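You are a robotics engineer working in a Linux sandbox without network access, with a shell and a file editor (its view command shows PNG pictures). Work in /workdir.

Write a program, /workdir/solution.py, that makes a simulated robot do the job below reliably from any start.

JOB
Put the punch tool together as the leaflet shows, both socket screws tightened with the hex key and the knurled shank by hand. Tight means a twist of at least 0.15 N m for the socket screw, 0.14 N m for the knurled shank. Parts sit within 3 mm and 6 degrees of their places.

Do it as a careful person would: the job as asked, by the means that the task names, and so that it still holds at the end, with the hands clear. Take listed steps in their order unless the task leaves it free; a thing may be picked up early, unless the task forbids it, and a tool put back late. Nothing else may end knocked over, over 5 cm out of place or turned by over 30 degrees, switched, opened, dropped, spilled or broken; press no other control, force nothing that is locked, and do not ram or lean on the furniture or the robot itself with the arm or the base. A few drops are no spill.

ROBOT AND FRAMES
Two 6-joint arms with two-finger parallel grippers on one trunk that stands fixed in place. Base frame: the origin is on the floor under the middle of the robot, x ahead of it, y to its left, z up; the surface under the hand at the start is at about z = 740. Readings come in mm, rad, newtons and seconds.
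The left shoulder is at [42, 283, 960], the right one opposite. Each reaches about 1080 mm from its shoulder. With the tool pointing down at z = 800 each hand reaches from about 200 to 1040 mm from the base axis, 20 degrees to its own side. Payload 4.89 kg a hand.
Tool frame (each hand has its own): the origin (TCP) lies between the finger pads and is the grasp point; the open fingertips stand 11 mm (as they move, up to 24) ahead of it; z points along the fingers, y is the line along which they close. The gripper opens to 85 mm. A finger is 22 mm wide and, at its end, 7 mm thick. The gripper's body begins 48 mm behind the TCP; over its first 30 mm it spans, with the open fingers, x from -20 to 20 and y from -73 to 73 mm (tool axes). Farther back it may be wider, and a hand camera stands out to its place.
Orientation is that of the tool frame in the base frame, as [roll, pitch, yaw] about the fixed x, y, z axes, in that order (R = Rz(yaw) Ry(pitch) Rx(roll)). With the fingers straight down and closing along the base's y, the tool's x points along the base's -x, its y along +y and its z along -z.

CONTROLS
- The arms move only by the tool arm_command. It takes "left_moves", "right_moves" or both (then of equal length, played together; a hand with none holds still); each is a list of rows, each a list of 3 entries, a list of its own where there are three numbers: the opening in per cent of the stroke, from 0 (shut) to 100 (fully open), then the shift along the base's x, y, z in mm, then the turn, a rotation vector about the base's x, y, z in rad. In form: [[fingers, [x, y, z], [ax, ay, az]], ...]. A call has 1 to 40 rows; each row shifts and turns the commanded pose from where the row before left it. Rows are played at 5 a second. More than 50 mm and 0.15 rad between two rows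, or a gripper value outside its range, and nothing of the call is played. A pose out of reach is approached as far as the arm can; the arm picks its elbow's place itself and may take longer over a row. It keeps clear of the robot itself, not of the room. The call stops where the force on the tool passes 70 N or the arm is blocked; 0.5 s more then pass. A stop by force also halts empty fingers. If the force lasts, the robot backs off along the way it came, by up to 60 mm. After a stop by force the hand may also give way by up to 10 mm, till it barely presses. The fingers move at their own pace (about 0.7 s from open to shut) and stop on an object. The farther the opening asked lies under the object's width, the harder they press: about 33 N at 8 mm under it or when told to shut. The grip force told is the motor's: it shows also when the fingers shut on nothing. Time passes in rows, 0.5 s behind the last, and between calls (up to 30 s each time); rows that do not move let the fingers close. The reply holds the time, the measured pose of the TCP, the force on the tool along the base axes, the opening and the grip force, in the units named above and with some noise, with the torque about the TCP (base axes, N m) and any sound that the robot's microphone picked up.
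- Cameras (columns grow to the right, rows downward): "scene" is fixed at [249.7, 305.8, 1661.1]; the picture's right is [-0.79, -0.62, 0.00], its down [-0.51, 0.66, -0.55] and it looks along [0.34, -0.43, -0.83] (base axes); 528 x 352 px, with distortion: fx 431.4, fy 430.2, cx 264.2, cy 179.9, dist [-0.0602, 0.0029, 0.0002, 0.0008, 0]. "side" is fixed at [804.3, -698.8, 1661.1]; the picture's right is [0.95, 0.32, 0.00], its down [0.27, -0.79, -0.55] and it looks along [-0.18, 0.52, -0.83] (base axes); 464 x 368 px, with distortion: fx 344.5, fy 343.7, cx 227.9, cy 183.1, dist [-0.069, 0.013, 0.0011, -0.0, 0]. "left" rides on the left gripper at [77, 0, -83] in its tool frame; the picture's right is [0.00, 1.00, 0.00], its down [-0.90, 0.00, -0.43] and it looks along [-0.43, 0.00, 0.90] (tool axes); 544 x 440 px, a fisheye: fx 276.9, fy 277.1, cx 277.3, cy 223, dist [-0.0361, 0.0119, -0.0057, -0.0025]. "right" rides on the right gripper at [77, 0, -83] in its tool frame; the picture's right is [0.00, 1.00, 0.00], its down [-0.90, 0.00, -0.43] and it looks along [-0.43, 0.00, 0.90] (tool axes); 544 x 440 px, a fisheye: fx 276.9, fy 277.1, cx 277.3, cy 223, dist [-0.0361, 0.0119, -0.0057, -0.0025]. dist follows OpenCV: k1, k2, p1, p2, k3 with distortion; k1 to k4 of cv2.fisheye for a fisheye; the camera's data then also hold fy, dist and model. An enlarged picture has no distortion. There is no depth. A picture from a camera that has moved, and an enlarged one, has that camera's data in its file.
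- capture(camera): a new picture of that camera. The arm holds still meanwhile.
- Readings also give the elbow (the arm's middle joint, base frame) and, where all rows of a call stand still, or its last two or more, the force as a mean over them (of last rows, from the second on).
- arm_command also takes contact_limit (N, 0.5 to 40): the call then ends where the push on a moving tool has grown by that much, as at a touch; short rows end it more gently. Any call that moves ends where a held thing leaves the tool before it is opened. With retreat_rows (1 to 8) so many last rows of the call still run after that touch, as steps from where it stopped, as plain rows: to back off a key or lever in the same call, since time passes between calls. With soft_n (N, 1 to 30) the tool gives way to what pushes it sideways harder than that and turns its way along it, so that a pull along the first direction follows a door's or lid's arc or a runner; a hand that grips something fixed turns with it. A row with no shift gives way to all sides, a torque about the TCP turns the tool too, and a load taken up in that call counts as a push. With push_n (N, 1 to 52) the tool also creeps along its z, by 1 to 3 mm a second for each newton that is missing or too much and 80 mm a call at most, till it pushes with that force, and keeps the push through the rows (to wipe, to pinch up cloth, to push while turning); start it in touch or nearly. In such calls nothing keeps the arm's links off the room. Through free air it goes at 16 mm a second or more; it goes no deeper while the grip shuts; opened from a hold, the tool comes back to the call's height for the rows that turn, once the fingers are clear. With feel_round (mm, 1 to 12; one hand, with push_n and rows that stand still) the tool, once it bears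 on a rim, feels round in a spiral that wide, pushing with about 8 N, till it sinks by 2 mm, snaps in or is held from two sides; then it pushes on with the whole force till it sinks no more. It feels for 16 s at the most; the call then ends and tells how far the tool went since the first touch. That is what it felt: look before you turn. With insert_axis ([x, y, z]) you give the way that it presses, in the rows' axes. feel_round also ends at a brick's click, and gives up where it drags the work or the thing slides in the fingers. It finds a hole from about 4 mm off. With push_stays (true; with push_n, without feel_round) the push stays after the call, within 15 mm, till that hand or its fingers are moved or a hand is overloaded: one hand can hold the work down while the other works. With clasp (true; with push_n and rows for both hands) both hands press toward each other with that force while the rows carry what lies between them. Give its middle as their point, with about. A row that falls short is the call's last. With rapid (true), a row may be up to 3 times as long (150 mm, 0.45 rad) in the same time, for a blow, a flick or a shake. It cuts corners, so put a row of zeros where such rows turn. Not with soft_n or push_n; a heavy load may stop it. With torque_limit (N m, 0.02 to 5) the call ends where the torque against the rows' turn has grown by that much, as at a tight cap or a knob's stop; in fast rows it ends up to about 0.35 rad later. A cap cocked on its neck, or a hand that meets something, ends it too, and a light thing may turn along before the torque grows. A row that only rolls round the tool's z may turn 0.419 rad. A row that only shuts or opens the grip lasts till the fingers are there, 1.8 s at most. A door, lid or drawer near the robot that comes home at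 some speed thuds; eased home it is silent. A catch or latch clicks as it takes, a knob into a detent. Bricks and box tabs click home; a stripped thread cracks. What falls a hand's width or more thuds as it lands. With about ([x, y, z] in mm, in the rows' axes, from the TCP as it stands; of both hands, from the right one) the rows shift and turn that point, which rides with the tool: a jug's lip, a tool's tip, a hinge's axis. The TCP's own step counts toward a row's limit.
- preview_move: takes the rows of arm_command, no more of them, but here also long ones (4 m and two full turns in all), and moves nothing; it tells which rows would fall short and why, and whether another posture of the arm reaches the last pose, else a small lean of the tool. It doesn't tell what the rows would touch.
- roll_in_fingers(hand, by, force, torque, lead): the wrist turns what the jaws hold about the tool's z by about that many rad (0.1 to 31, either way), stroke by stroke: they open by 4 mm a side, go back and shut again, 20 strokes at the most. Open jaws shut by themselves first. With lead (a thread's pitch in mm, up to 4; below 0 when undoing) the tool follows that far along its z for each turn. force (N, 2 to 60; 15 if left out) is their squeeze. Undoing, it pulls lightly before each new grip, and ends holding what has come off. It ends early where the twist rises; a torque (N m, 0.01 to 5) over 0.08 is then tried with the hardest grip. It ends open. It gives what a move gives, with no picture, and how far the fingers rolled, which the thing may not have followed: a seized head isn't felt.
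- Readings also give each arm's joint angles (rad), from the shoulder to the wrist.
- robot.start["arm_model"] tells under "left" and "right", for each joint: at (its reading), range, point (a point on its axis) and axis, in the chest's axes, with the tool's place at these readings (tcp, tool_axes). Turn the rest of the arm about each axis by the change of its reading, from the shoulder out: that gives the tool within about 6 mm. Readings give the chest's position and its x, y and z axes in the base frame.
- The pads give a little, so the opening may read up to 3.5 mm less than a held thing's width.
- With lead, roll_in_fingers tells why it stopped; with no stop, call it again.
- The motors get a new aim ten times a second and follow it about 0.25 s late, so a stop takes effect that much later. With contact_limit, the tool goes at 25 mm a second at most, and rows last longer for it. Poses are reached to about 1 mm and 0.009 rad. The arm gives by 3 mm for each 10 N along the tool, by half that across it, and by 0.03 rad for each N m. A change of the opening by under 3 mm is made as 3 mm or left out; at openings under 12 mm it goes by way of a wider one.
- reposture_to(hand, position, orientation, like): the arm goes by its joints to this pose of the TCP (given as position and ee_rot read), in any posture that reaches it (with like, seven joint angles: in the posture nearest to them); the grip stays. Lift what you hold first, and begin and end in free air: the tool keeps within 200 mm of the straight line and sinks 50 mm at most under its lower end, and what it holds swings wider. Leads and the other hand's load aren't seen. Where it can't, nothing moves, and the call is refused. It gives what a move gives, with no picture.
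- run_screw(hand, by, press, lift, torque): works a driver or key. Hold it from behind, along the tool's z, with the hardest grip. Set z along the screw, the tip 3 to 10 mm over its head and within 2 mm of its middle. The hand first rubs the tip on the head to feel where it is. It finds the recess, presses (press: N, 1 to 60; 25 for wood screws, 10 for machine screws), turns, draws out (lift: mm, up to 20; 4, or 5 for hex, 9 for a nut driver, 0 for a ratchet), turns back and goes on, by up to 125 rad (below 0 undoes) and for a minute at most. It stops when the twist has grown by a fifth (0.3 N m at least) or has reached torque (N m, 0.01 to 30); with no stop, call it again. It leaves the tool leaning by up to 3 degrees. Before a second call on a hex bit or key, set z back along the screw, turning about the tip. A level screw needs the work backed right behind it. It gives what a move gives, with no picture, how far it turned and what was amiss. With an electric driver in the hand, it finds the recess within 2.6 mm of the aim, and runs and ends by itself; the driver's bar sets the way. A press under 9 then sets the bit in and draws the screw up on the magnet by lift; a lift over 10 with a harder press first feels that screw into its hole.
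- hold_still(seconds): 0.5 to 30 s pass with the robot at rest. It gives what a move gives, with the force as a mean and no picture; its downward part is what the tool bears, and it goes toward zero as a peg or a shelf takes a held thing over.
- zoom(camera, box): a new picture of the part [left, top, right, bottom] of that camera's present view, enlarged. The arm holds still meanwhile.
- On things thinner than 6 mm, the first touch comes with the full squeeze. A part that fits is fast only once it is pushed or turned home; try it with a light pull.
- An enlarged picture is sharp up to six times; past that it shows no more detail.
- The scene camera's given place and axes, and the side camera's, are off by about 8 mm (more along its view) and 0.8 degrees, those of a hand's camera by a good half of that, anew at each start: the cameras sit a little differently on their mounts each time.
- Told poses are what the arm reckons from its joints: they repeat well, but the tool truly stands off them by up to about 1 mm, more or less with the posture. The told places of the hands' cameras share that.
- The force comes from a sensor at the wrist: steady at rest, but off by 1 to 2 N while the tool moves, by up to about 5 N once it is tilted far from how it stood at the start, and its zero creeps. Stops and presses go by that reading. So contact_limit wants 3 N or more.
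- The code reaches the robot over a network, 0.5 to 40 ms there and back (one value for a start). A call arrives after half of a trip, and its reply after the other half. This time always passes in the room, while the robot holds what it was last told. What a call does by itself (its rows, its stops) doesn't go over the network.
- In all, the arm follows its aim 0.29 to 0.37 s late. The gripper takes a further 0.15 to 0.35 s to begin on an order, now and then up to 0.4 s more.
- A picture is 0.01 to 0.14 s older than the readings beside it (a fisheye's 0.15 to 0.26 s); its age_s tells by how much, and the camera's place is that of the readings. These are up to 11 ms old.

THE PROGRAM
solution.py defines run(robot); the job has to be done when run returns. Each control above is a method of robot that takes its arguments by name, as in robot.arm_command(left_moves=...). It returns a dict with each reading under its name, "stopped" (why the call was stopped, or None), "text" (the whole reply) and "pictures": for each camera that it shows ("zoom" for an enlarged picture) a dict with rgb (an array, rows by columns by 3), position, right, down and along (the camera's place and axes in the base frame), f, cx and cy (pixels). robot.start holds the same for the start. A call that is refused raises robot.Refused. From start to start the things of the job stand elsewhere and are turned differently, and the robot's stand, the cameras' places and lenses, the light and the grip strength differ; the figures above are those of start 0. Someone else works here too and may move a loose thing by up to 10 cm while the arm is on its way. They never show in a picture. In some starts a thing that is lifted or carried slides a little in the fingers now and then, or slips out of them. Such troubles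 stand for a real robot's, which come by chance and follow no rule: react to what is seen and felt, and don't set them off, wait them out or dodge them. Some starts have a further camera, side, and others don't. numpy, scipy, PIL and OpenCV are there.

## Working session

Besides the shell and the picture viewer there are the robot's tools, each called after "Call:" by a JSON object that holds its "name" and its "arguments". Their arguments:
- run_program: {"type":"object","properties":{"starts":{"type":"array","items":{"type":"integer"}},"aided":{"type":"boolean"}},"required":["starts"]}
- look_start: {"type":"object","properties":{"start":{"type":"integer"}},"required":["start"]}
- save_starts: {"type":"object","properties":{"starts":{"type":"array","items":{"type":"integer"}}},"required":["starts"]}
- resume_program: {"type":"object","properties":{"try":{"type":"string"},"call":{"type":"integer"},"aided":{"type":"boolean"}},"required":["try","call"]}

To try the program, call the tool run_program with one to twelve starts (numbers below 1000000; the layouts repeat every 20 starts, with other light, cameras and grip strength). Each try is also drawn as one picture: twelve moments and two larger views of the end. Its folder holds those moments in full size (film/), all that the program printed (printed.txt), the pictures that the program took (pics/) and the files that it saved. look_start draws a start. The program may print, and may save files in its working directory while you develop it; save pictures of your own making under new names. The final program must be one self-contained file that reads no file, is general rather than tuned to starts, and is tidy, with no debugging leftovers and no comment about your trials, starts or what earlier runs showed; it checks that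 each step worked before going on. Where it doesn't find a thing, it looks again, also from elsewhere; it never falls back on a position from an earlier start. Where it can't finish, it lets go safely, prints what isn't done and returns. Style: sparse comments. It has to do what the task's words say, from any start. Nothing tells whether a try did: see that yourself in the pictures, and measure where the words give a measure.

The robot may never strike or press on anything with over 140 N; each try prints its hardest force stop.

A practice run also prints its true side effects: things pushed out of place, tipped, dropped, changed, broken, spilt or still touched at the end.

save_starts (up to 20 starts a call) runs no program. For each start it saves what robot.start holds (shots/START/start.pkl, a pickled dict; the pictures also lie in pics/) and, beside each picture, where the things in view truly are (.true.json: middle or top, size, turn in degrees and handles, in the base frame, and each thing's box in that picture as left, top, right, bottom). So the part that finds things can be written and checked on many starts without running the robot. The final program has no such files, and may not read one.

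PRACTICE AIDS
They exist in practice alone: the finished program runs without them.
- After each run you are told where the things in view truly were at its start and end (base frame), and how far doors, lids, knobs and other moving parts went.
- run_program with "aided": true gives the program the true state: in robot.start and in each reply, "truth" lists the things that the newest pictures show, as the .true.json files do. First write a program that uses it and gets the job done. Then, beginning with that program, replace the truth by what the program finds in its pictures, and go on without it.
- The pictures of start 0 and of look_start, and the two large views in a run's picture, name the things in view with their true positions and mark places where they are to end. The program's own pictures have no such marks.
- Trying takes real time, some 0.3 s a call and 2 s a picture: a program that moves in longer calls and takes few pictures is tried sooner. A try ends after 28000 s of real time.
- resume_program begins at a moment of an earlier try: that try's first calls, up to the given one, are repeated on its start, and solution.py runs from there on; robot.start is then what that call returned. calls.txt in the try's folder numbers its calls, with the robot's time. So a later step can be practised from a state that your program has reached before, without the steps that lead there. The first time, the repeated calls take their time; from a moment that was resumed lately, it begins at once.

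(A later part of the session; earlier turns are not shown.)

```bash
cd /workdir && cat src/h_job.py
```

```text
# ---------------------------------------------------------------- the job

TIGHT = 0.3
SOCKET_DEPTH = 5.0
SEATED_HEAD = 55.0


def spiral(turn):
    """Offsets for tries that go ever farther round an aim."""
    return 0.6 * np.sqrt(max(turn, 0)) * heading(2.4 * turn)


def askew(hold):
    """Whether the key sits too badly in the fingers to be worked with."""
    return hold[2, 2] > -0.975 or hold[0, 3] < -17 or norm(apply(hold, KEY_HANDLE) - 4 * Z) > 17


class Job(Hands):
    """Puts the parts together."""

    def __init__(self, robot):
        super().__init__(robot)
        self.patience = 16

    def register(self, views, point, unsure):
        """Ties the views to the things about the point. The first view, from close by, has to agree with them."""
        bench = self.bench
        marks = [t for t in bench.things(*unsure, *bench.loose) if t.gap(point[None], 120) < 120]
        scores = [anchor(view, marks, point, unsure, reach) for view, reach in zip(views, (3.5, 6))]
        if scores[0] < 0.2 and bench.fixed[BASE] in marks:
            raise Shifted('the base is not where it was')

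    def gauge(self, arm, mouth, screws=()):
        """Measures from both hands how the load sits in the fingers, and where the screws are that it is to meet."""
        load, things = arm.load, self.bench.things()
        ball = (load.middle, 0.55 * load.shape.size[1]) if load.shape in PLATES else (apply(load.at, 15 * Z), 48)
        views = [hand.picture(*ball) for hand in (arm, self.other(arm))]
        views[1].screens += views[0].screens
        self.register(views, mouth, [load, *screws])
        fits, (roll, enough) = [], (0.04, 0.62) if load.shape is KEY else (0.015, 0.33)
        for wide in (1, 2.5):
            spread = [2 * wide, 1.2, 2 * wide, roll * wide, 0.04 * wide, 0.015]
            fits.append(search(*load, views, spread, things, arm.tool @ pose(10 * Z), 0.15))
            at, score = max(fits, key=lambda fit: fit[1])
            if score > enough:
                break
        if score < 0.22:
            raise Trouble(f'the {load.shape.name} does not show in the fingers')
        if load.shape is KEY:
            handle = Thing(Shape('handle', KEY.solids[1:]), at)
            at, _ = search(BLADE, at, views, [0.2, 0.2, 0.7, 0.005, 0.005, 0.01], [handle, *things], arm.tool, 0.1)
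        arm.held.at = inv(arm.tool) @ at
        for screw in screws:
            others = [arm.load, *self.bench.things(screw)]
            at, score = search(*screw, views, [0.8, 0.8, 1, 0.003, 0.003, 0.01], others, slack=0.1)
            if score > 0.3:
                screw.at[:2, 3] = at[:2, 3]

    def hover(self, arm, target, height, screws=()):
        """Brings the load this high over the target and measures it there; returns the tool's pose at the target."""
        for _ in range(5):
            self.gauge(arm, target[:3, 3], screws)
            tool = target @ inv(arm.held.at) if arm.held.shape in PLATES else plumb(arm.tool, arm.held, target[:3, 3])
            if arm.is_at(raised(tool, height)):
                return tool
            arm.move(raised(tool, height), step=10, rest=2)
        raise Trouble(f'the {arm.held.shape.name} cannot be lined up')

    @staticmethod
    def lower(arm, home, short, entry):
        """Lowers the tool until it is so far short of its home height; returns how far above that it stays."""
        zero, tight, straight = arm.force, arm.held.shape in PRESS_FITS, arm.held.at[2, 2] < -0.95

        def left():
            return arm.place[2] - home - short

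        for limit in (4, 8):
            if left() > 0.8:
                arm.shift(-Z * (left() + 1.5), step=4, contact_limit=limit)
        # In a slanted grip, a push on the rim would only tip the load.
        if left() > 0.8 and (tight or straight or left() + short < entry - 1):
            for force in (8, 14, 16):
                if left() > 0.8:
                    arm.bear(force, zero)
            if left() > max(0.8, 3.2 - short) and straight and not tight:
                arm.grope()
            arm.ease(zero)
        return left() + short

    def insert(self, arm, seat, entry):
        """Sets the load into its seat and lets go; returns how proud it stands, or None if the grip does not suit."""
        shape, hold = arm.held
        turns = TURNS if shape.round else (0,) if shape is STRIPPER else (0, PI)
        most = max(0, entry - 6)
        tool = self.plan_placing(arm, [seat @ pose(turn=Z * turn) for turn in turns if hold[2, 2] < -0.5], most)
        if tool is None:
            return None
        mouth = raised(tool @ hold, entry)
        self.travel(arm, raised(tool, entry + 12))
        self.watch(self.other(arm), apply(seat, 40 * Z) if shape is KEY else self.bench.work)
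        for attempt in range(12):
            tool = raised(self.hover(arm, mouth, 12), -entry)
            fits = self.shortfall(arm, tool, most)
            if not fits:
                return None
            arm.move(pose(spiral(attempt - 1)) @ raised(tool, entry + 3), step=10, rest=2)
            proud = self.lower(arm, tool[2, 3], fits[0], entry)
            if proud < entry - (1.3 if attempt and shape in PRESS_FITS else 2.5):
                self.release(arm)
                return proud
            arm.shift(12 * Z, step=6, rest=2)
        raise Trouble(f'the {shape.name} does not go in')

    def check_base(self, arm, thing):
        """Makes sure, with the hand over this part, that the base has not been moved."""
        point = np.r_[thing.middle[:2], TABLE + BASE.size[2]]
        self.register([arm.picture(point, 80)], point, [thing])

    def feel(self, arm, thing, height, along=0.0):
        """Touches the thing's top with the fingertips; returns the tool's height there if the thing were home."""
        shape = thing.shape
        opening = 19 if shape in (SPRING, BUSH) else 0
        top = apply(thing.at, (15 * (shape is STRIPPER), along, shape.size[2] + fingertip(opening)))
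        tools = {turn: downward(top, turn) for turn in TURNS[2::3]}
        found = self.best(arm, [(self.bench.room(raised(tool, 2), opening, thing) - 0.2 * abs(turn), tool)
                                for turn, tool in tools.items()])
        if found is None:
            raise Trouble(f'the {shape.name} cannot be reached in its seat')
        self.travel(arm, raised(found[0], height + 8), opening)
        self.check_base(arm, thing)
        arm.move(raised(found[0], -5), step=4, contact_limit=5)
        return top[2]

    def press(self, arm, thing, proud):
        """Presses the thing down until it is home; returns how proud it stands."""
        light = thing.shape in (SCREW, PUNCH, SHANK)
        places = (0, 50, -50, 0, 50, -50, 0) if thing.shape is BAR else [0] * (1 if light else 5)
        for attempt, along in enumerate(places):
            home = self.feel(arm, thing, max(proud, 0) + 5 * bool(attempt), along)
            zero = arm.force
            for force in (12, 18) if light else (20, 30, 38, 45, 52, 52, 52):
                if arm.place[2] - home > 0.8:
                    arm.bear(force, zero)
            if arm.place[2] - home > 1.2 and not light:
                arm.rock(60)
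            proud = arm.place[2] - home
            arm.shift(Z * (12 + GIVE * (arm.force - zero)[2]), step=10)
            if proud < 1.2 and along == 0:
                break
        return proud

    def fell_into(self, arm, thing, entry):
        """Whether a part that slipped out has fallen into its seat."""
        if norm((self.clue - thing.middle)[:2]) > 40:
            return False
        views, others = self.close_views(arm, thing), self.bench.things()
        heights = np.arange(0, entry, 5) if thing.shape in PRESS_FITS else [0]
        spread = [0.4, 0.4, 2, 0.02, 0.02, 0.01]
        return any(refine(thing.shape, raised(thing.at, up), views, spread, 3, others)[1] > 0.36 for up in heights)

    def take(self, shape):
        """The arm that holds such a part, which is fetched if need be."""
        return next((arm for arm in self.arms if arm.held), None) or self.fetch(shape)

    def put_away(self, arm):
        """Puts the key back into its stand, and then returns True, or else the load down on the bench."""
        if arm.held.shape is KEY and self.insert(arm, self.bench.key_home, STAND.size[2] - HOLE_FLOOR) is not None:
            self.bench.loose.append(Thing(KEY, self.bench.key_home))
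            return True
        self.set_down(arm)
        return False

    def recover(self, mishap):
        """Finds the base again if that is the trouble, else frees both hands."""
        self.patience -= 1
        if self.patience < 0:
            raise Stuck(mishap)
        print(f'Trying again: {mishap}.')
        if isinstance(mishap, Shifted):
            self.follow_base()
            return
        for arm in self.arms:
            if arm.held:
                self.put_away(arm)
            elif arm.asked == 0:
                self.clue = arm.place
                arm.grip(arm.gripped + 10)
                arm.shift(40 * Z, step=10, rest=10)

    def persist(self, attempt, times, failure):
        """Repeats the attempt, telling it of the mishap just before, until it returns True."""
        mishap = None
        for _ in range(times):
            try:
                if mishap:
                    self.recover(mishap)
                if attempt(mishap):
                    return
                mishap = None
            except Trouble as trouble:
                mishap = trouble
        raise Stuck(failure)

    def settle(self, arm, thing, proud):
        """Brings a part that has entered its seat home; False if it has to be fetched anew."""
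        if thing not in self.bench.fitted:
            self.bench.fitted.append(thing)
        if abs(proud) > 1.2 or thing.shape in PRESS_FITS:
            proud = self.press(arm, thing, proud)
        if abs(proud) < 2.8:
            return True
        self.bench.fitted.remove(thing)
        self.clue = thing.middle
        if proud > 0:
            self.bench.loose.append(Thing(thing.shape, raised(thing.at, proud)))
        return False

    def fit(self, thing, entry):
        """Fetches a part and puts it in this place."""
        def attempt(mishap):
            arm = self.arm_for(thing.middle)
            if thing in self.bench.fitted or isinstance(mishap, Dropped) and self.fell_into(arm, thing, entry):
                return self.settle(arm, thing, entry)
            arm = self.take(thing.shape)
            proud = self.insert(arm, thing.at, entry)
            if proud is None:
                self.set_down(arm)
                return False
            return self.settle(arm, thing, proud)

        self.persist(attempt, 10, f'the {thing.shape.name} does not sit in its place')

    @staticmethod
    def straighten(arm):
        """With the key's tip caught in a socket, tips the hand until the key sits in it as when it was taken."""
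        key = arm.load.at
        ideal = frame(arm.place, -Z, arm.tool[:3, 0]) @ KEY_GRIP
        arm.move(turned_about(apply(key, KEY_HANDLE), turn_between(arm.tool, ideal)) @ arm.aim, turn=0.04)
        arm.held.at = inv(arm.tool) @ key

    def stroke(self, arm, screw):
        """Sets the key into the screw and turns it as far as the wrist goes; True once the screw is tight."""
        head = apply(screw.at, Z * SCREW.size[2])
        seated = self.bench.base[2, 3] + SEATED_HEAD
        middle = arm.neutral(head)
        way = [plumb(pose(turn=Z * turn) @ middle, arm.held, head + 10 * Z) for turn in (0, 2.85)]
        if norm(arm.load.at[:2, 3] - head[:2]) > 20:
            self.travel(arm, way[0])
            self.watch(self.other(arm), self.bench.work)
        arm.move(*way, turn=0.28, rapid=True, rest=3)
        self.hover(arm, pose(head), 10, [screw])
        head = apply(screw.at, Z * SCREW.size[2])
        arm.move(plumb(arm.tool, arm.held, head + 1.5 * Z + spiral(self.misses)), step=5, rest=2)
        zero, tip = arm.twist, (arm.load.at[:3, 3] - arm.place).tolist()
        stopped = arm.play(arm.turning(-0.14, 40), push_n=4, torque_limit=TIGHT, about=tip)
        for _ in range(8 if stopped else 0):
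            if arm.twist - zero < TIGHT:
                arm.play(arm.turning(-0.015, 2) + arm.still(2), push_n=6, about=tip)
        end, twist = arm.load.at[:3, 3], arm.twist - zero
        if stopped:
            arm.play(arm.turning(0.06, 1), about=tip)
        self.misses += 1
        if 3.5 < head[2] - end[2] < 9 and norm((end - head)[:2]) < 3.5:
            self.misses = 0
            screw.at = raised(screw.at, max(end[2] + SOCKET_DEPTH, seated) - head[2])
            if not stopped:
                self.straighten(arm)
        arm.shift(Z * (head[2] + 8 - end[2]), step=5)
        return twist > 0.8 * TIGHT and end[2] < seated - 1.5

    def tighten(self, screws):
        """Tightens the screws with the hex key, and puts it back."""
        loose = list(screws)

        def attempt(_):
            arm = self.take(KEY)
            if not loose or self.misses > 3 or askew(arm.held.at):
                return self.put_away(arm) and not loose
            if self.stroke(arm, loose[0]):
                loose.pop(0)
            return False

        if STAND not in self.bench.fixed:
            raise Stuck('the hex key was not found in its stand')
        self.persist(attempt, 60, 'the socket screws do not get tight')

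    def screw_on(self, shank):
        """Turns the shank down its stud with the fingers."""
        arm = min(self.arms, key=lambda arm: norm(arm.place - shank.middle))
        width, tips, _ = GRIPS[SHANK]
        seated = shank.at[2, 3] - SHANK_THREAD

        def attempt(_):
            tool = downward(apply(shank.at, Z * (tips + fingertip(width))))
            self.travel(arm, raised(tool, 30), width + 12)
            self.check_base(arm, shank)
            arm.move(tool, step=5, contact_limit=5)
            tight = any(arm.roll(TIGHT, SHANK_PITCH) for _ in range(3))
            self.release(arm)
            shank.at[2, 3] = seated
            home = self.feel(arm, shank, SHANK_THREAD)
            shank.at[2, 3] += arm.place[2] - home
            arm.shift(30 * Z, step=10)
            return tight and abs(shank.at[2, 3] - seated) < 2.5

        self.persist(attempt, 4, 'the knurled shank does not get tight')

    def finish(self):
        """Lets go of whatever is held and takes the hands away."""
        for action, arm in itertools.product((self.put_away, self.set_down, self.park), self.arms):
            try:
                if arm.held or action == self.park:
                    action(arm)
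            except Trouble as trouble:
                print(f'While clearing away: {trouble}.')


def run(robot):
    job, done = Job(robot), 0
    try:
        job.look_around()
        for thing, (shape, _, entry) in zip(job.bench.seats, STEPS):
            job.fit(thing, entry)
            screws = [t for t in job.bench.fitted if t.shape is SCREW]
            if shape is SCREW and len(screws) == KIT.count(SCREW):
                job.tighten(screws)
            if shape is SHANK:
                job.screw_on(thing)
            done += 1
        print('The punch tool is put together.')
    except (Trouble, Stuck) as trouble:
        print(f'Stopped: {trouble}. Not done: {", ".join(shape.name for shape, _, _ in STEPS[done:])}.')
    job.finish()
```

```bash
cd /workdir && cat src/g_handling.py
```

```text
# ---------------------------------------------------------------- looking and handling

TURNS = steps(-PI, PI, PI / 12) + PI / 24
WATCH_FROM = (2.1, 1.7, 2.5)


def slanted(thing, side, slant, height, width):
    """The tool's poses that take a round thing with a corner of the pads, at this angle to its axis."""
    axis, s, c = thing.at[:3, 2], np.sin(slant), np.cos(slant)
    along, across = -axis * c - side * s, axis * s - side * c
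    inset = min(width / 2 - 1.3, 11) / (s + abs(c))
    for edge, flip in itertools.product((np.sign(c),) if abs(c) > 0.1 else (-1, 0, 1), (-1, 1)):
        place = apply(thing.at, Z * height) - across * edge * (11 - inset) - along * (fingertip(width) - inset)
        yield frame(place, along, flip * across)


def cornerwise(plate, face):
    """The tool's poses that take a plate at 45 degrees, from its upper (1) or lower (-1) face, the deeper ones first."""
    slab = plate.shape.solids[0]
    for beyond, way, along in itertools.product((4, 0, -1.5), (-1, 1), (-12, 12)):
        corner = frame(Y * along - Z * face * (slab.half[2] + beyond), way * Y - face * Z, way * Y + face * Z)
        yield plate.at @ slab.at @ corner @ pose((11, 0, -fingertip(plate.shape.size[0])))


def edgewise(plate):
    """The grasps that take a plate by its faces, at the edge that is uppermost."""
    (shape, at), up = plate, np.sign(plate.at[2, 0])
    rim = shape.skin[up * shape.skin[:, 0] > shape.high[0] - 1, 2]
    width = np.ptp(rim)
    place = (up * (shape.high[0] - 8.5 + fingertip(width)), 0, rim.min() + width / 2)
    return [(0, at @ frame(place, -up * X, flip * Y), width) for flip in (-1, 1)]


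def plate_grasps(plate):
    width, tips, grab = GRIPS[plate.shape]
    if plate.at[2, 2] < 0:
        return [(0.1 * k, tool, width) for k, tool in enumerate(cornerwise(plate, -1))]
    heights = (tips, grab) if plate.at[2, 3] + tips > TABLE else (grab,)
    return [(0.1 * (height - tips), plate.at @ downward(Z * (height + fingertip(width)), turn), width)
            for turn, height in itertools.product((-PI / 2, PI / 2), heights)]


def grasps(thing):
    """The ways to take the thing: (drawback, the tool's pose, the width between the pads)."""
    shape, at = thing
    if shape in PLATES:
        yield from edgewise(thing) if thing.lying else plate_grasps(thing)
        return
    (width, tips, grab), axis = GRIPS[shape], at[:3, 2]
    if axis[2] >= 0.8:
        for turn in TURNS if shape.round else (0, PI):
            tool = at @ downward(Z * (tips + fingertip(width)), turn)
            yield 0, tool @ KEY_GRIP if shape is KEY else tool, width
        slants = {0.5: 1.5} if shape.round else {}
    else:
        slants = {0.77: 0, 0.92: 0.5, 1.25: 2, PI / 2: 2, 1.9: 2.2, 2.25: 2.4} if thing.lying else {2.36: 0}
    length, shaft = shape.size[2], 2 * shape.solids[0].radius
    holds = [(drawback, slant, grab, shaft if shape is KEY else width) for slant, drawback in slants.items()]
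    sides = [frame(0 * Z, axis, up)[:3, 0] for up in ([Z] if thing.lying else map(heading, TURNS[::2]))]
    if thing.lying and length < 55:
        holds += [(drawback + 0.6, slant, 7, shaft) for slant, drawback in slants.items() if slant > 1]
        for edge, flip, lift in itertools.product((-6, 0, 6), (1, -1), (0, 3)):
            across = flip * np.cross(axis, sides[0])
            place = thing.middle + across * edge + sides[0] * (fingertip(length) - shaft / 2 + lift)
            yield 3 + lift / 5, frame(place, -sides[0], across), length
    for (drawback, slant, height, width), side in itertools.product(holds, sides):
        for tool in slanted(thing, side, slant, height, width):
            hides_foot = slant < 1 and tool[:3, 0] @ axis > 0
            yield drawback + 0.9 * hides_foot, tool, width


def best_grasp(thing):
    return min(grasps(thing), key=lambda grasp: grasp[0])


def plumb(tool, held, point):
    """The pose near this one at which the held thing stands upright on the point."""
    return frame(point, Z, (tool @ held.at)[:3, 0]) @ inv(held.at)


def vantage(point, yaw, height, tilt=0.0, offset=15.0):
    return pose(point, Z * yaw) @ pose(turn=Y * tilt) @ downward(0 * Z) @ pose((offset, 0, -height))


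class Hands:
    """Moves the arms over the bench, finds things, takes them and lets them go."""

    def __init__(self, robot):
        readings = dict(robot.start)
        self.arms = [Arm(robot, side, readings) for side in HANDS]
        self.bench, self.clue = Bench(), None
        self.random, self.misses = np.random.default_rng(0), 0

    def other(self, arm):
        return self.arms[arm is self.arms[0]]

    def arm_for(self, point):
        """The arm on that side, unless the point is too close to its shoulder."""
        near = self.arms[int(point[1] < self.bench.base[1, 3] + 30)]
        spot = downward((*point[:2], TABLE + 20))
        return next((arm for arm in (near, self.other(near)) if arm.posture(spot) is not None), near)

    def apart(self, arm, angles):
        """The gap between the arm in this posture and the other as it stands."""
        other = self.other(arm)
        (mine, radii), (its, more) = arm.bulk(angles), other.bulk(other.read('joint angles'))
        return (norm(mine[:, None] - its, axis=2) - radii[:, None] - more).min()

    def clears(self, arm, angles, margin=64):
        """Whether the forearm and the wrist keep off the things in this posture."""
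        spine = arm.spine(angles)
        return spine[:, 2].min() > TABLE + 30 + margin and self.bench.gap(spine, most=80) > margin

    def reaches(self, arm, tool):
        angles = arm.posture(tool)
        return angles is not None and self.clears(arm, angles)

    def best(self, arm, options):
        """Of (merit, tool pose, ...), the best that the arm can reach."""
        return next((o[1:] for o in sorted(options, key=lambda o: -o[0]) if self.reaches(arm, o[1])), None)

    def route(self, arm, goal, opening):
        """A way up, across and down to the goal, and the arm's postures on it."""
        points = [gripper(round(o)).skin[::2] for o in (arm.opening, opening)] + ([arm.held.skin] if arm.held else [])
        start = arm.aim
        for higher, shares in itertools.product((0, 70, 150), ([], [0.5], [0, 1])):
            way = [start, *(arm.neutral(start[:3, 3] * (1 - k) + goal[:3, 3] * k) for k in shares), goal]
            level = self.bench.level(np.vstack(points), densely(way), self.bench.fitted) + higher
            path = [raised(T, max(0, level - T[2, 3])) for T in way] + [goal]
            postures = arm.follow(path, arm.read('joint angles'))
            if postures and (higher > 100 or all(self.clears(arm, angles, 57) for angles in postures)):
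                return path, postures
        raise Trouble(f'the {arm.side} arm finds no way to {goal[:3, 3].round()}')

    def travel(self, arm, goal, opening=None):
        """Goes through free air; an empty hand changes to the opening once it is clear."""
        for attempt in range(3):
            path, postures = self.route(arm, goal, arm.opening if opening is None else opening)
            other = self.other(arm)
            crowded = attempt == 2 or min(self.apart(arm, angles) for angles in postures[1:]) < 20
            if crowded and not other.held and not np.allclose(goal, self.parking(arm)):
                self.park(other)
            if opening is not None and opening != arm.asked:
                if path[0][2, 3] > arm.place[2] + 3:
                    arm.move(path[0])
                arm.grip(opening)
            arm.move(*path, pause=1, rest=3)
            if arm.is_at(goal):
                return
        raise Trouble(f'the {arm.side} arm does not get to {goal[:3, 3].round()}')

    @staticmethod
    def parking(arm):
        return downward((550, 450 * arm.sign, 1060))

    def park(self, arm):
        if not arm.is_at(self.parking(arm)):
            self.travel(arm, self.parking(arm))

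    def watch(self, arm, point):
        """Points the arm's camera at the work from the side."""
        stands = []
        for distance, azimuth in itertools.product((350, 430), WATCH_FROM):
            side = heading(arm.sign * azimuth)
            eye = np.r_[(point + distance * side)[:2], TABLE + 250]
            stands.append(frame(eye, point - eye, np.cross(side, Z)) @ inv(arm.camera))
        if any(arm.is_at(tool) for tool in stands):
            return
        for tool in stands:
            if self.reaches(arm, tool) and self.apart(arm, arm.posture(tool)) > 25:
                self.travel(arm, tool, 85)
                return

    def view_from(self, arm, tool, *zoom):
        self.travel(arm, raised(tool, max(0, self.bench.level(gripper(85).skin, [tool]) - tool[2, 3])), 85)
        return arm.picture(*zoom)

    def overview(self, shift=0):
        views = []
        for arm, lanes in zip(self.arms[::-1], ((-170, -420), (90, 330))):
            stations = [(460, 0.1), (610, 0.05), (740, -0.12)]
            for y, (x, tilt) in zip(np.repeat(lanes, 3), stations + stations[::-1]):
                place = (x - 0.4 * abs(shift), y + shift * arm.sign, TABLE + 230)
                views.append(self.view_from(arm, pose(place, Y * tilt) @ downward(0 * Z)))
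        return views

    def calibrate(self, arm, rough):
        """Measures how the camera sits on this hand; returns the base's pose as the hand finds it."""
        views = [self.view_from(arm, vantage(apply(rough, 28 * Z), *how), apply(rough, 28 * Z), 100)
                 for how in ((1.5, 130, 0, 55), (0, 120, -0.55, 30), (0, 120, 0.45, 30), (-1.5, 130, 0, 55))]
        at, score = align(BASE, rough, views, arm.calibration.mount)
        if score < 0.4:
            raise Trouble('the base does not show clearly')
        return at

    def find_base(self, views, span):
        for arm in self.arms:
            arm.calibration.mount[:] = 0
            arm.calibration.wood = wood_in([v for v in views if v.calibration is arm.calibration])
        at = self.bench.locate(Survey(views, 3), BASE, self.bench.top, span)[1].at
        found = []
        for arm in self.arms:
            self.park(self.other(arm))
            found.append(self.calibrate(arm, on_table(found[0] if found else at)))
        self.bench.place_base(np.mean(found, 0))
        for arm, own in zip(self.arms, found):
            arm.calibration.bias = (self.bench.base - own)[:3, 3]
            arm.aim = arm.tool

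    def follow_base(self):
        """Finds the base, with all that is on it, after it has been moved."""
        bench = self.bench
        arm = next(arm for arm in self.arms if not arm.held)
        self.park(self.other(arm))
        views = [self.view_from(arm, vantage(bench.work, yaw, 190, offset=0)) for yaw in (-1.5, 0, 1.5)]
        within = rectangle(bench.work - 150, bench.work + 150)
        bench.place_base(bench.locate(Survey(views, 3), BASE, within, 2.6, bearing(bench.base[:3, 0]))[1].at)
        views = [self.view_from(arm, vantage(bench.work, *how), bench.work - 20 * Z, 115)
                 for how in ((1.5, 140, 0, 55), (0, 140, -0.3, 30), (-1.5, 140, 0, 55))]
        for spread in ([6, 6, 0.5, 0.002, 0.002, 0.04], [1, 1, 0.5, 0.002, 0.002, 0.01]):
            at, score = search(BASE, bench.base, views, spread, bench.fitted)
            bench.place_base(at)
        if score < 0.3:
            raise Shifted('the base does not show clearly')

    def look_around(self):
        try:
            self.find_base([self.view_from(arm, downward((620, 200 * arm.sign - 60, 1000))) for arm in self.arms], 1.0)
        except Trouble:
            self.find_base(self.overview(), 2 * PI)
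        for shift in (0, 80, -60):
            self.bench.loose = []
            self.bench.furnish(self.overview(shift))
            if all(shape in self.bench.fixed for shape in (RACK, STAND, LEAFLET)):
                break

    def look_again(self, effort):
        """Searches for the missing parts: about the clue, then all over the bench."""
        bench, views = self.bench, []
        if self.clue is not None:
            arm, point = self.arm_for(self.clue), np.r_[self.clue[:2], TABLE]
            tools = [vantage(point, yaw + 0.3 * np.sin(effort), 160, offset=-30) for yaw in (-2.1, -0.7, 0.7, 2.1)]
            views = [self.view_from(arm, tool) for tool in tools if self.reaches(arm, tool)]
            area, within = cv2.intersectConvexConvex(bench.top, rectangle(point - 170, point + 170))
            if views and area > 0 and effort == 0:
                bench.spot(views, within)
        if bench.missing():
            if effort > 1:
                bench.loose = []
            bench.spot(views + self.overview((0, 80, -60)[effort % 3]), bench.top)

    def sight(self, arm, tool, thing):
        """The share of the thing that the hand's camera would see from there."""
        return arm.lens_at(tool).shows(thing.dots, self.bench.things(thing)).mean()

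    def whim(self, size):
        """Varies a choice after misses, so that a failing way is not repeated."""
        return size * self.random.random() * min(self.misses, 4) / 2

    def close_views(self, arm, thing):
        """Two enlarged views from sides on which nothing hides the thing."""
        height = 80 + (thing.skin[:, 2].max() - thing.middle[2]) + 20 * (not thing.shape.round)
        tools = [vantage(thing.middle, yaw, height) for yaw in 0.8 * np.arange(-3, 4)]
        shown = [self.sight(arm, tool, thing) for tool in tools]
        for first in sorted(range(5), key=lambda i: 0.08 * abs(i - 2) + self.whim(0.3) - shown[i] - shown[i + 2]):
            two = sorted(tools[first:first + 3:2], key=lambda tool: norm(turn_between(arm.tool, tool)))
            if all(self.reaches(arm, tool) for tool in two):
                return [self.view_from(arm, tool, thing.middle, norm(thing.shape.size) / 2 + 10) for tool in two]
        return []

    def plan_grasp(self, arm, thing):
        options = []
        for drawback, tool, width in grasps(thing):
            drawback += 0.2 * norm(turn_between(downward(0 * Z), tool))
            for margin in (14, 7, 4):
                room = min(self.bench.room(tool, opening, thing) for opening in (width, width + margin))
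                if room > 0:
                    merit = room + self.sight(arm, tool, thing) + self.whim(1.0)
                    options.append((merit - 4 / margin - drawback, tool, width, margin))
                if room > 1.6:
                    break
        return self.best(arm, options)

    @staticmethod
    def close_in(arm, tool):
        """Brings the open fingers to this pose, yielding once to what they graze; False if they do not get there."""
        zero = arm.force
        for _ in range(2):
            if arm.move(tool, step=5, contact_limit=5):
                aside = np.clip(0.5 * (arm.force - zero), -1.2, 1.2) * (X + Y)
                arm.shift(aside + 1.2 * Z)
                tool = pose(aside) @ tool
            if arm.place[2] < tool[2, 3] + 3.5:
                return True
        return False

    def pick(self, arm, thing, tool, width, margin):
        """Takes the thing; False if it is not between the fingers after all."""
        shape = thing.shape
        depth = max(thing.skin[:, 2].max() + 10, TABLE + 55) - apply(tool, gripper(round(width)).skin)[:, 2].min()
        back = -25 * tool[:3, 2] if shape in PLATES and thing.lying else Z * depth
        self.travel(arm, pose(back) @ tool, width + margin)
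        if self.close_in(arm, tool):
            view = arm.picture(apply(tool, Z * fingertip(width)), 40 if shape.round else 70)
            at, score = search(*thing, [view], [1, 1, 0.3, 0.01, 0.01, 0.01], self.bench.things(thing))
            hidden = self.sight(arm, tool, thing) < 0.4
            if hidden or score > 0.22:
                at = thing.at if hidden else at
                aside = tool[:3, 1] @ (apply(at @ inv(thing.at) @ tool, 18 * Z) - apply(arm.tool, 18 * Z))
                if abs(aside) > 0.8:
                    arm.shift(aside * tool[:3, 1])
                arm.grip(0)
                if abs(arm.opening - width) < 2 + 0.06 * width:
                    off = apply(inv(arm.tool) @ at @ inv(thing.at) @ tool, 18 * Z) - 18 * Z
                    arm.held, arm.gripped = Thing(shape, pose(off * (X + Z)) @ inv(tool) @ thing.at), arm.opening
                    self.bench.loose.remove(thing)
                    self.bench.forgotten.clear()
                    arm.shift(Z * (50 if shape is KEY else 25), step=6)
                    return True
                arm.grip(max(width, arm.opening) + margin)
        arm.shift(back, step=10)
        return False

    def way_out(self, thing):
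        """The free direction in which the thing gets to where there is most room for the hand."""
        bench, (_, tool, width) = self.bench, best_grasp(thing)
        hand, inward = apply(tool, gripper(round(width) + 10).skin[::3]), unit(bench.work - thing.middle)

        def merit(way):
            free = sum(bench.gap(thing.skin + k * way, thing, most=10) for k in (5, 15, 30))
            return free + bench.gap(hand + 30 * way, thing, most=60) + 8 * way @ inward + self.whim(8)

        return max(map(heading, TURNS), key=merit)

    def drag(self, arm, thing):
        """With the shut fingertips on top, draws a thing out of a tight spot."""
        bench, skin, way = self.bench, thing.skin, self.way_out(thing)
        top = skin[skin[:, 2] > skin[:, 2].max() - 1].mean(0) + Z * fingertip(0)
        options = []
        for turn, ahead in itertools.product(TURNS, (-3, 1, 5)):
            tool = downward(top + ahead * way, turn)
            room = bench.room(tool, 0, thing)
            options += [(room - 0.1 * abs(turn) - 0.1 * ahead + self.whim(0.5), tool)] * int(room > 0)
        found = self.best(arm, options)
        if found is None:
            bench.phantoms.append(thing)
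            return
        self.travel(arm, raised(found[0], 15), 0)
        arm.move(raised(found[0], -3), step=4, contact_limit=4)
        arm.play(arm.still(6) + arm.rows([pose(28 * way) @ arm.aim], step=2), push_n=7)
        arm.shift(40 * Z, step=10)

    def fetch(self, shape):
        """Finds such a part and takes it; returns the arm that holds it."""
        bench, effort = self.bench, 0
        for attempt in range(14):
            self.misses = attempt
            if shape in bench.missing():
                self.look_again(effort)
                effort += 1
            thing = bench.first_choice(shape)
            if thing is None:
                continue
            arm = self.arm_for(thing.middle)
            self.watch(self.other(arm), bench.work)
            self.clue = thing.middle
            if bench.identify(thing, self.close_views(arm, thing)):
                grasp = self.plan_grasp(arm, thing)
                if grasp is None:
                    self.drag(arm, thing)
                elif self.pick(arm, thing, *grasp):
                    return arm
                bench.forget(thing)
                effort = 0
        raise Stuck(f'no {shape.name} could be found and taken')

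    def shortfall(self, arm, tool, most):
        """How far above this pose the fingers have to stop, and their room there."""
        threaded = [t for t in self.bench.fitted if t.shape is PILLAR and norm((t.at - tool @ arm.held.at)[:2, 3]) < 4]
        for short in np.arange(0, most + 0.1, 1.5):
            room = min(self.bench.room(raised(tool, short), arm.opening + more, *threaded) for more in (0, 10))
            if room > 0:
                return short, room
        return None

    def plan_placing(self, arm, targets, most):
        """The tool's best pose, if any, that puts the load at one of the targets."""
        shape, hold = arm.held
        hold = frame(hold[:3, 3], hold[:3, 2], Z) if shape.round else hold
        options = []
        for target in targets:
            tool = target @ inv(hold)
            fits = self.shortfall(arm, tool, most)
            if fits:
                short, room = fits
                awkward = 0.3 * norm(turn_between(downward(0 * Z, -0.55 * arm.sign), tool))
                awkward += 2 * max(0, tool[1, 2] * arm.sign)
                # The load can only slide between the pads, so the other hand should look along their axis.
                watched = abs(tool[:3, 1] @ heading(-arm.sign * WATCH_FROM[0]))
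                options.append((room - 0.15 * short - awkward + watched + self.whim(0.3), tool))
        found = self.best(arm, options)
        return found and found[0]

    @staticmethod
    def release(arm, way=Z):
        arm.held = None
        arm.grip(arm.opening + 10)
        arm.shift(30 * way, step=8)

    def handy(self, thing):
        """Whether the thing can be taken in the best grip, even if it rolls a little."""
        _, tool, width = best_grasp(thing)
        tools = [turned_about(thing.middle, Z * turn) @ tool for turn in (0, -0.25, 0.25)]
        arm, clear = self.arm_for(thing.middle), self.bench.gap(thing.skin) > 15
        return clear and all(self.bench.room(T, width + 14) > 1 and self.reaches(arm, T) for T in tools)

    def plan_setting_down(self, arm):
        """The tool's pose that puts the load on a free spot, from where it can be taken in a better grip."""
        (shape, hold), near = arm.held, arm.place
        rests = resting(shape, 0)[:2]
        if shape is KEY:
            rests, near = rests[1:], (self.bench.work + self.bench.key_home[:3, 3]) / 2
        elif shape in PLATES:
            # Held by an edge, a plate is set down aslant, and sinks flat as the fingers leave.
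            rests = [grounded(shape, Y * 0.8 * round(hold[2, 0]), 0)]
        elif hold[2, 2] > -0.55 or shape.size[2] > 2 * shape.size[0]:
            rests.reverse()
        spots = list(self.bench.free_spots(near))
        for rest, spot in itertools.product(rests, spots):
            targets = [pose(spot, Z * turn) @ rest for turn in TURNS[::2]]
            tool = self.plan_placing(arm, [at for at in targets if self.handy(Thing(shape, at))], 6)
            if tool is not None:
                return tool
        return downward(spots[0] + Z * max(25, arm.held.skin[:, 2].max()))

    def plan_handing_over(self, giver, taker):
        """Both tools' poses at which the giver's plate hangs between them, close over a free spot."""
        shape, hold = giver.held
        hand = gripper(round(giver.opening))
        for spot, turn in itertools.product(self.bench.free_spots(450 * X), (0, -0.5, 0.5)):
            across = heading(turn - giver.sign * PI / 2)
            plate = Thing(shape, frame(spot + 150 * Z, across, np.cross(Z, across) * -np.sign(hold[2, 1])))
            giving, away = plate.at @ inv(hold), 60 * across
            for taking in (tool for tool in cornerwise(plate, 1) if tool[2, 2] < 0):
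                poses = (giver, giving), (giver, pose(-away) @ giving), (taker, taking), (taker, pose(away) @ taking)
                apart = Thing(hand, giving).gap(apply(taking, hand.skin)) > 4
                if apart and all(self.reaches(arm, tool) and self.bench.room(tool, 85) > 1.8 for arm, tool in poses):
                    return giving, taking, away
        raise Trouble(f'there is no room to turn the {shape.name} over')

    def hand_over(self, giver, taker):
        """Passes a plate that is upside down to the other hand, which takes it from its upper face."""
        giving, taking, away = self.plan_handing_over(giver, taker)
        self.park(taker)
        self.travel(giver, giving)
        self.travel(taker, pose(away) @ taking, giver.opening + 16)
        taker.move(taking, step=8, rest=2, contact_limit=6)
        taker.grip(0)
        if abs(taker.opening - giver.opening) < 4:
            taker.held, taker.gripped = Thing(giver.held.shape, inv(taker.tool) @ giver.load.at), taker.opening
            giver.held = None
        empty = giver if taker.held else taker
        empty.grip(giver.opening + 16)
        empty.shift(-away if taker.held else away, step=10)
        self.park(empty)
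        if not taker.held:
            raise Trouble(f'the {giver.held.shape.name} could not be handed over')

    def set_down(self, arm):
        if arm.held.shape in PLATES and arm.held.at[2, 2] > 0.4:
            self.hand_over(arm, self.other(arm))
            arm = self.other(arm)
        tool = self.plan_setting_down(arm)
        self.travel(arm, raised(tool, 25))
        arm.move(raised(tool, -8), step=4, contact_limit=4)
        self.bench.loose.append(arm.load)
        self.release(arm, -tool[:3, 2] if arm.held.shape in PLATES else Z)
```

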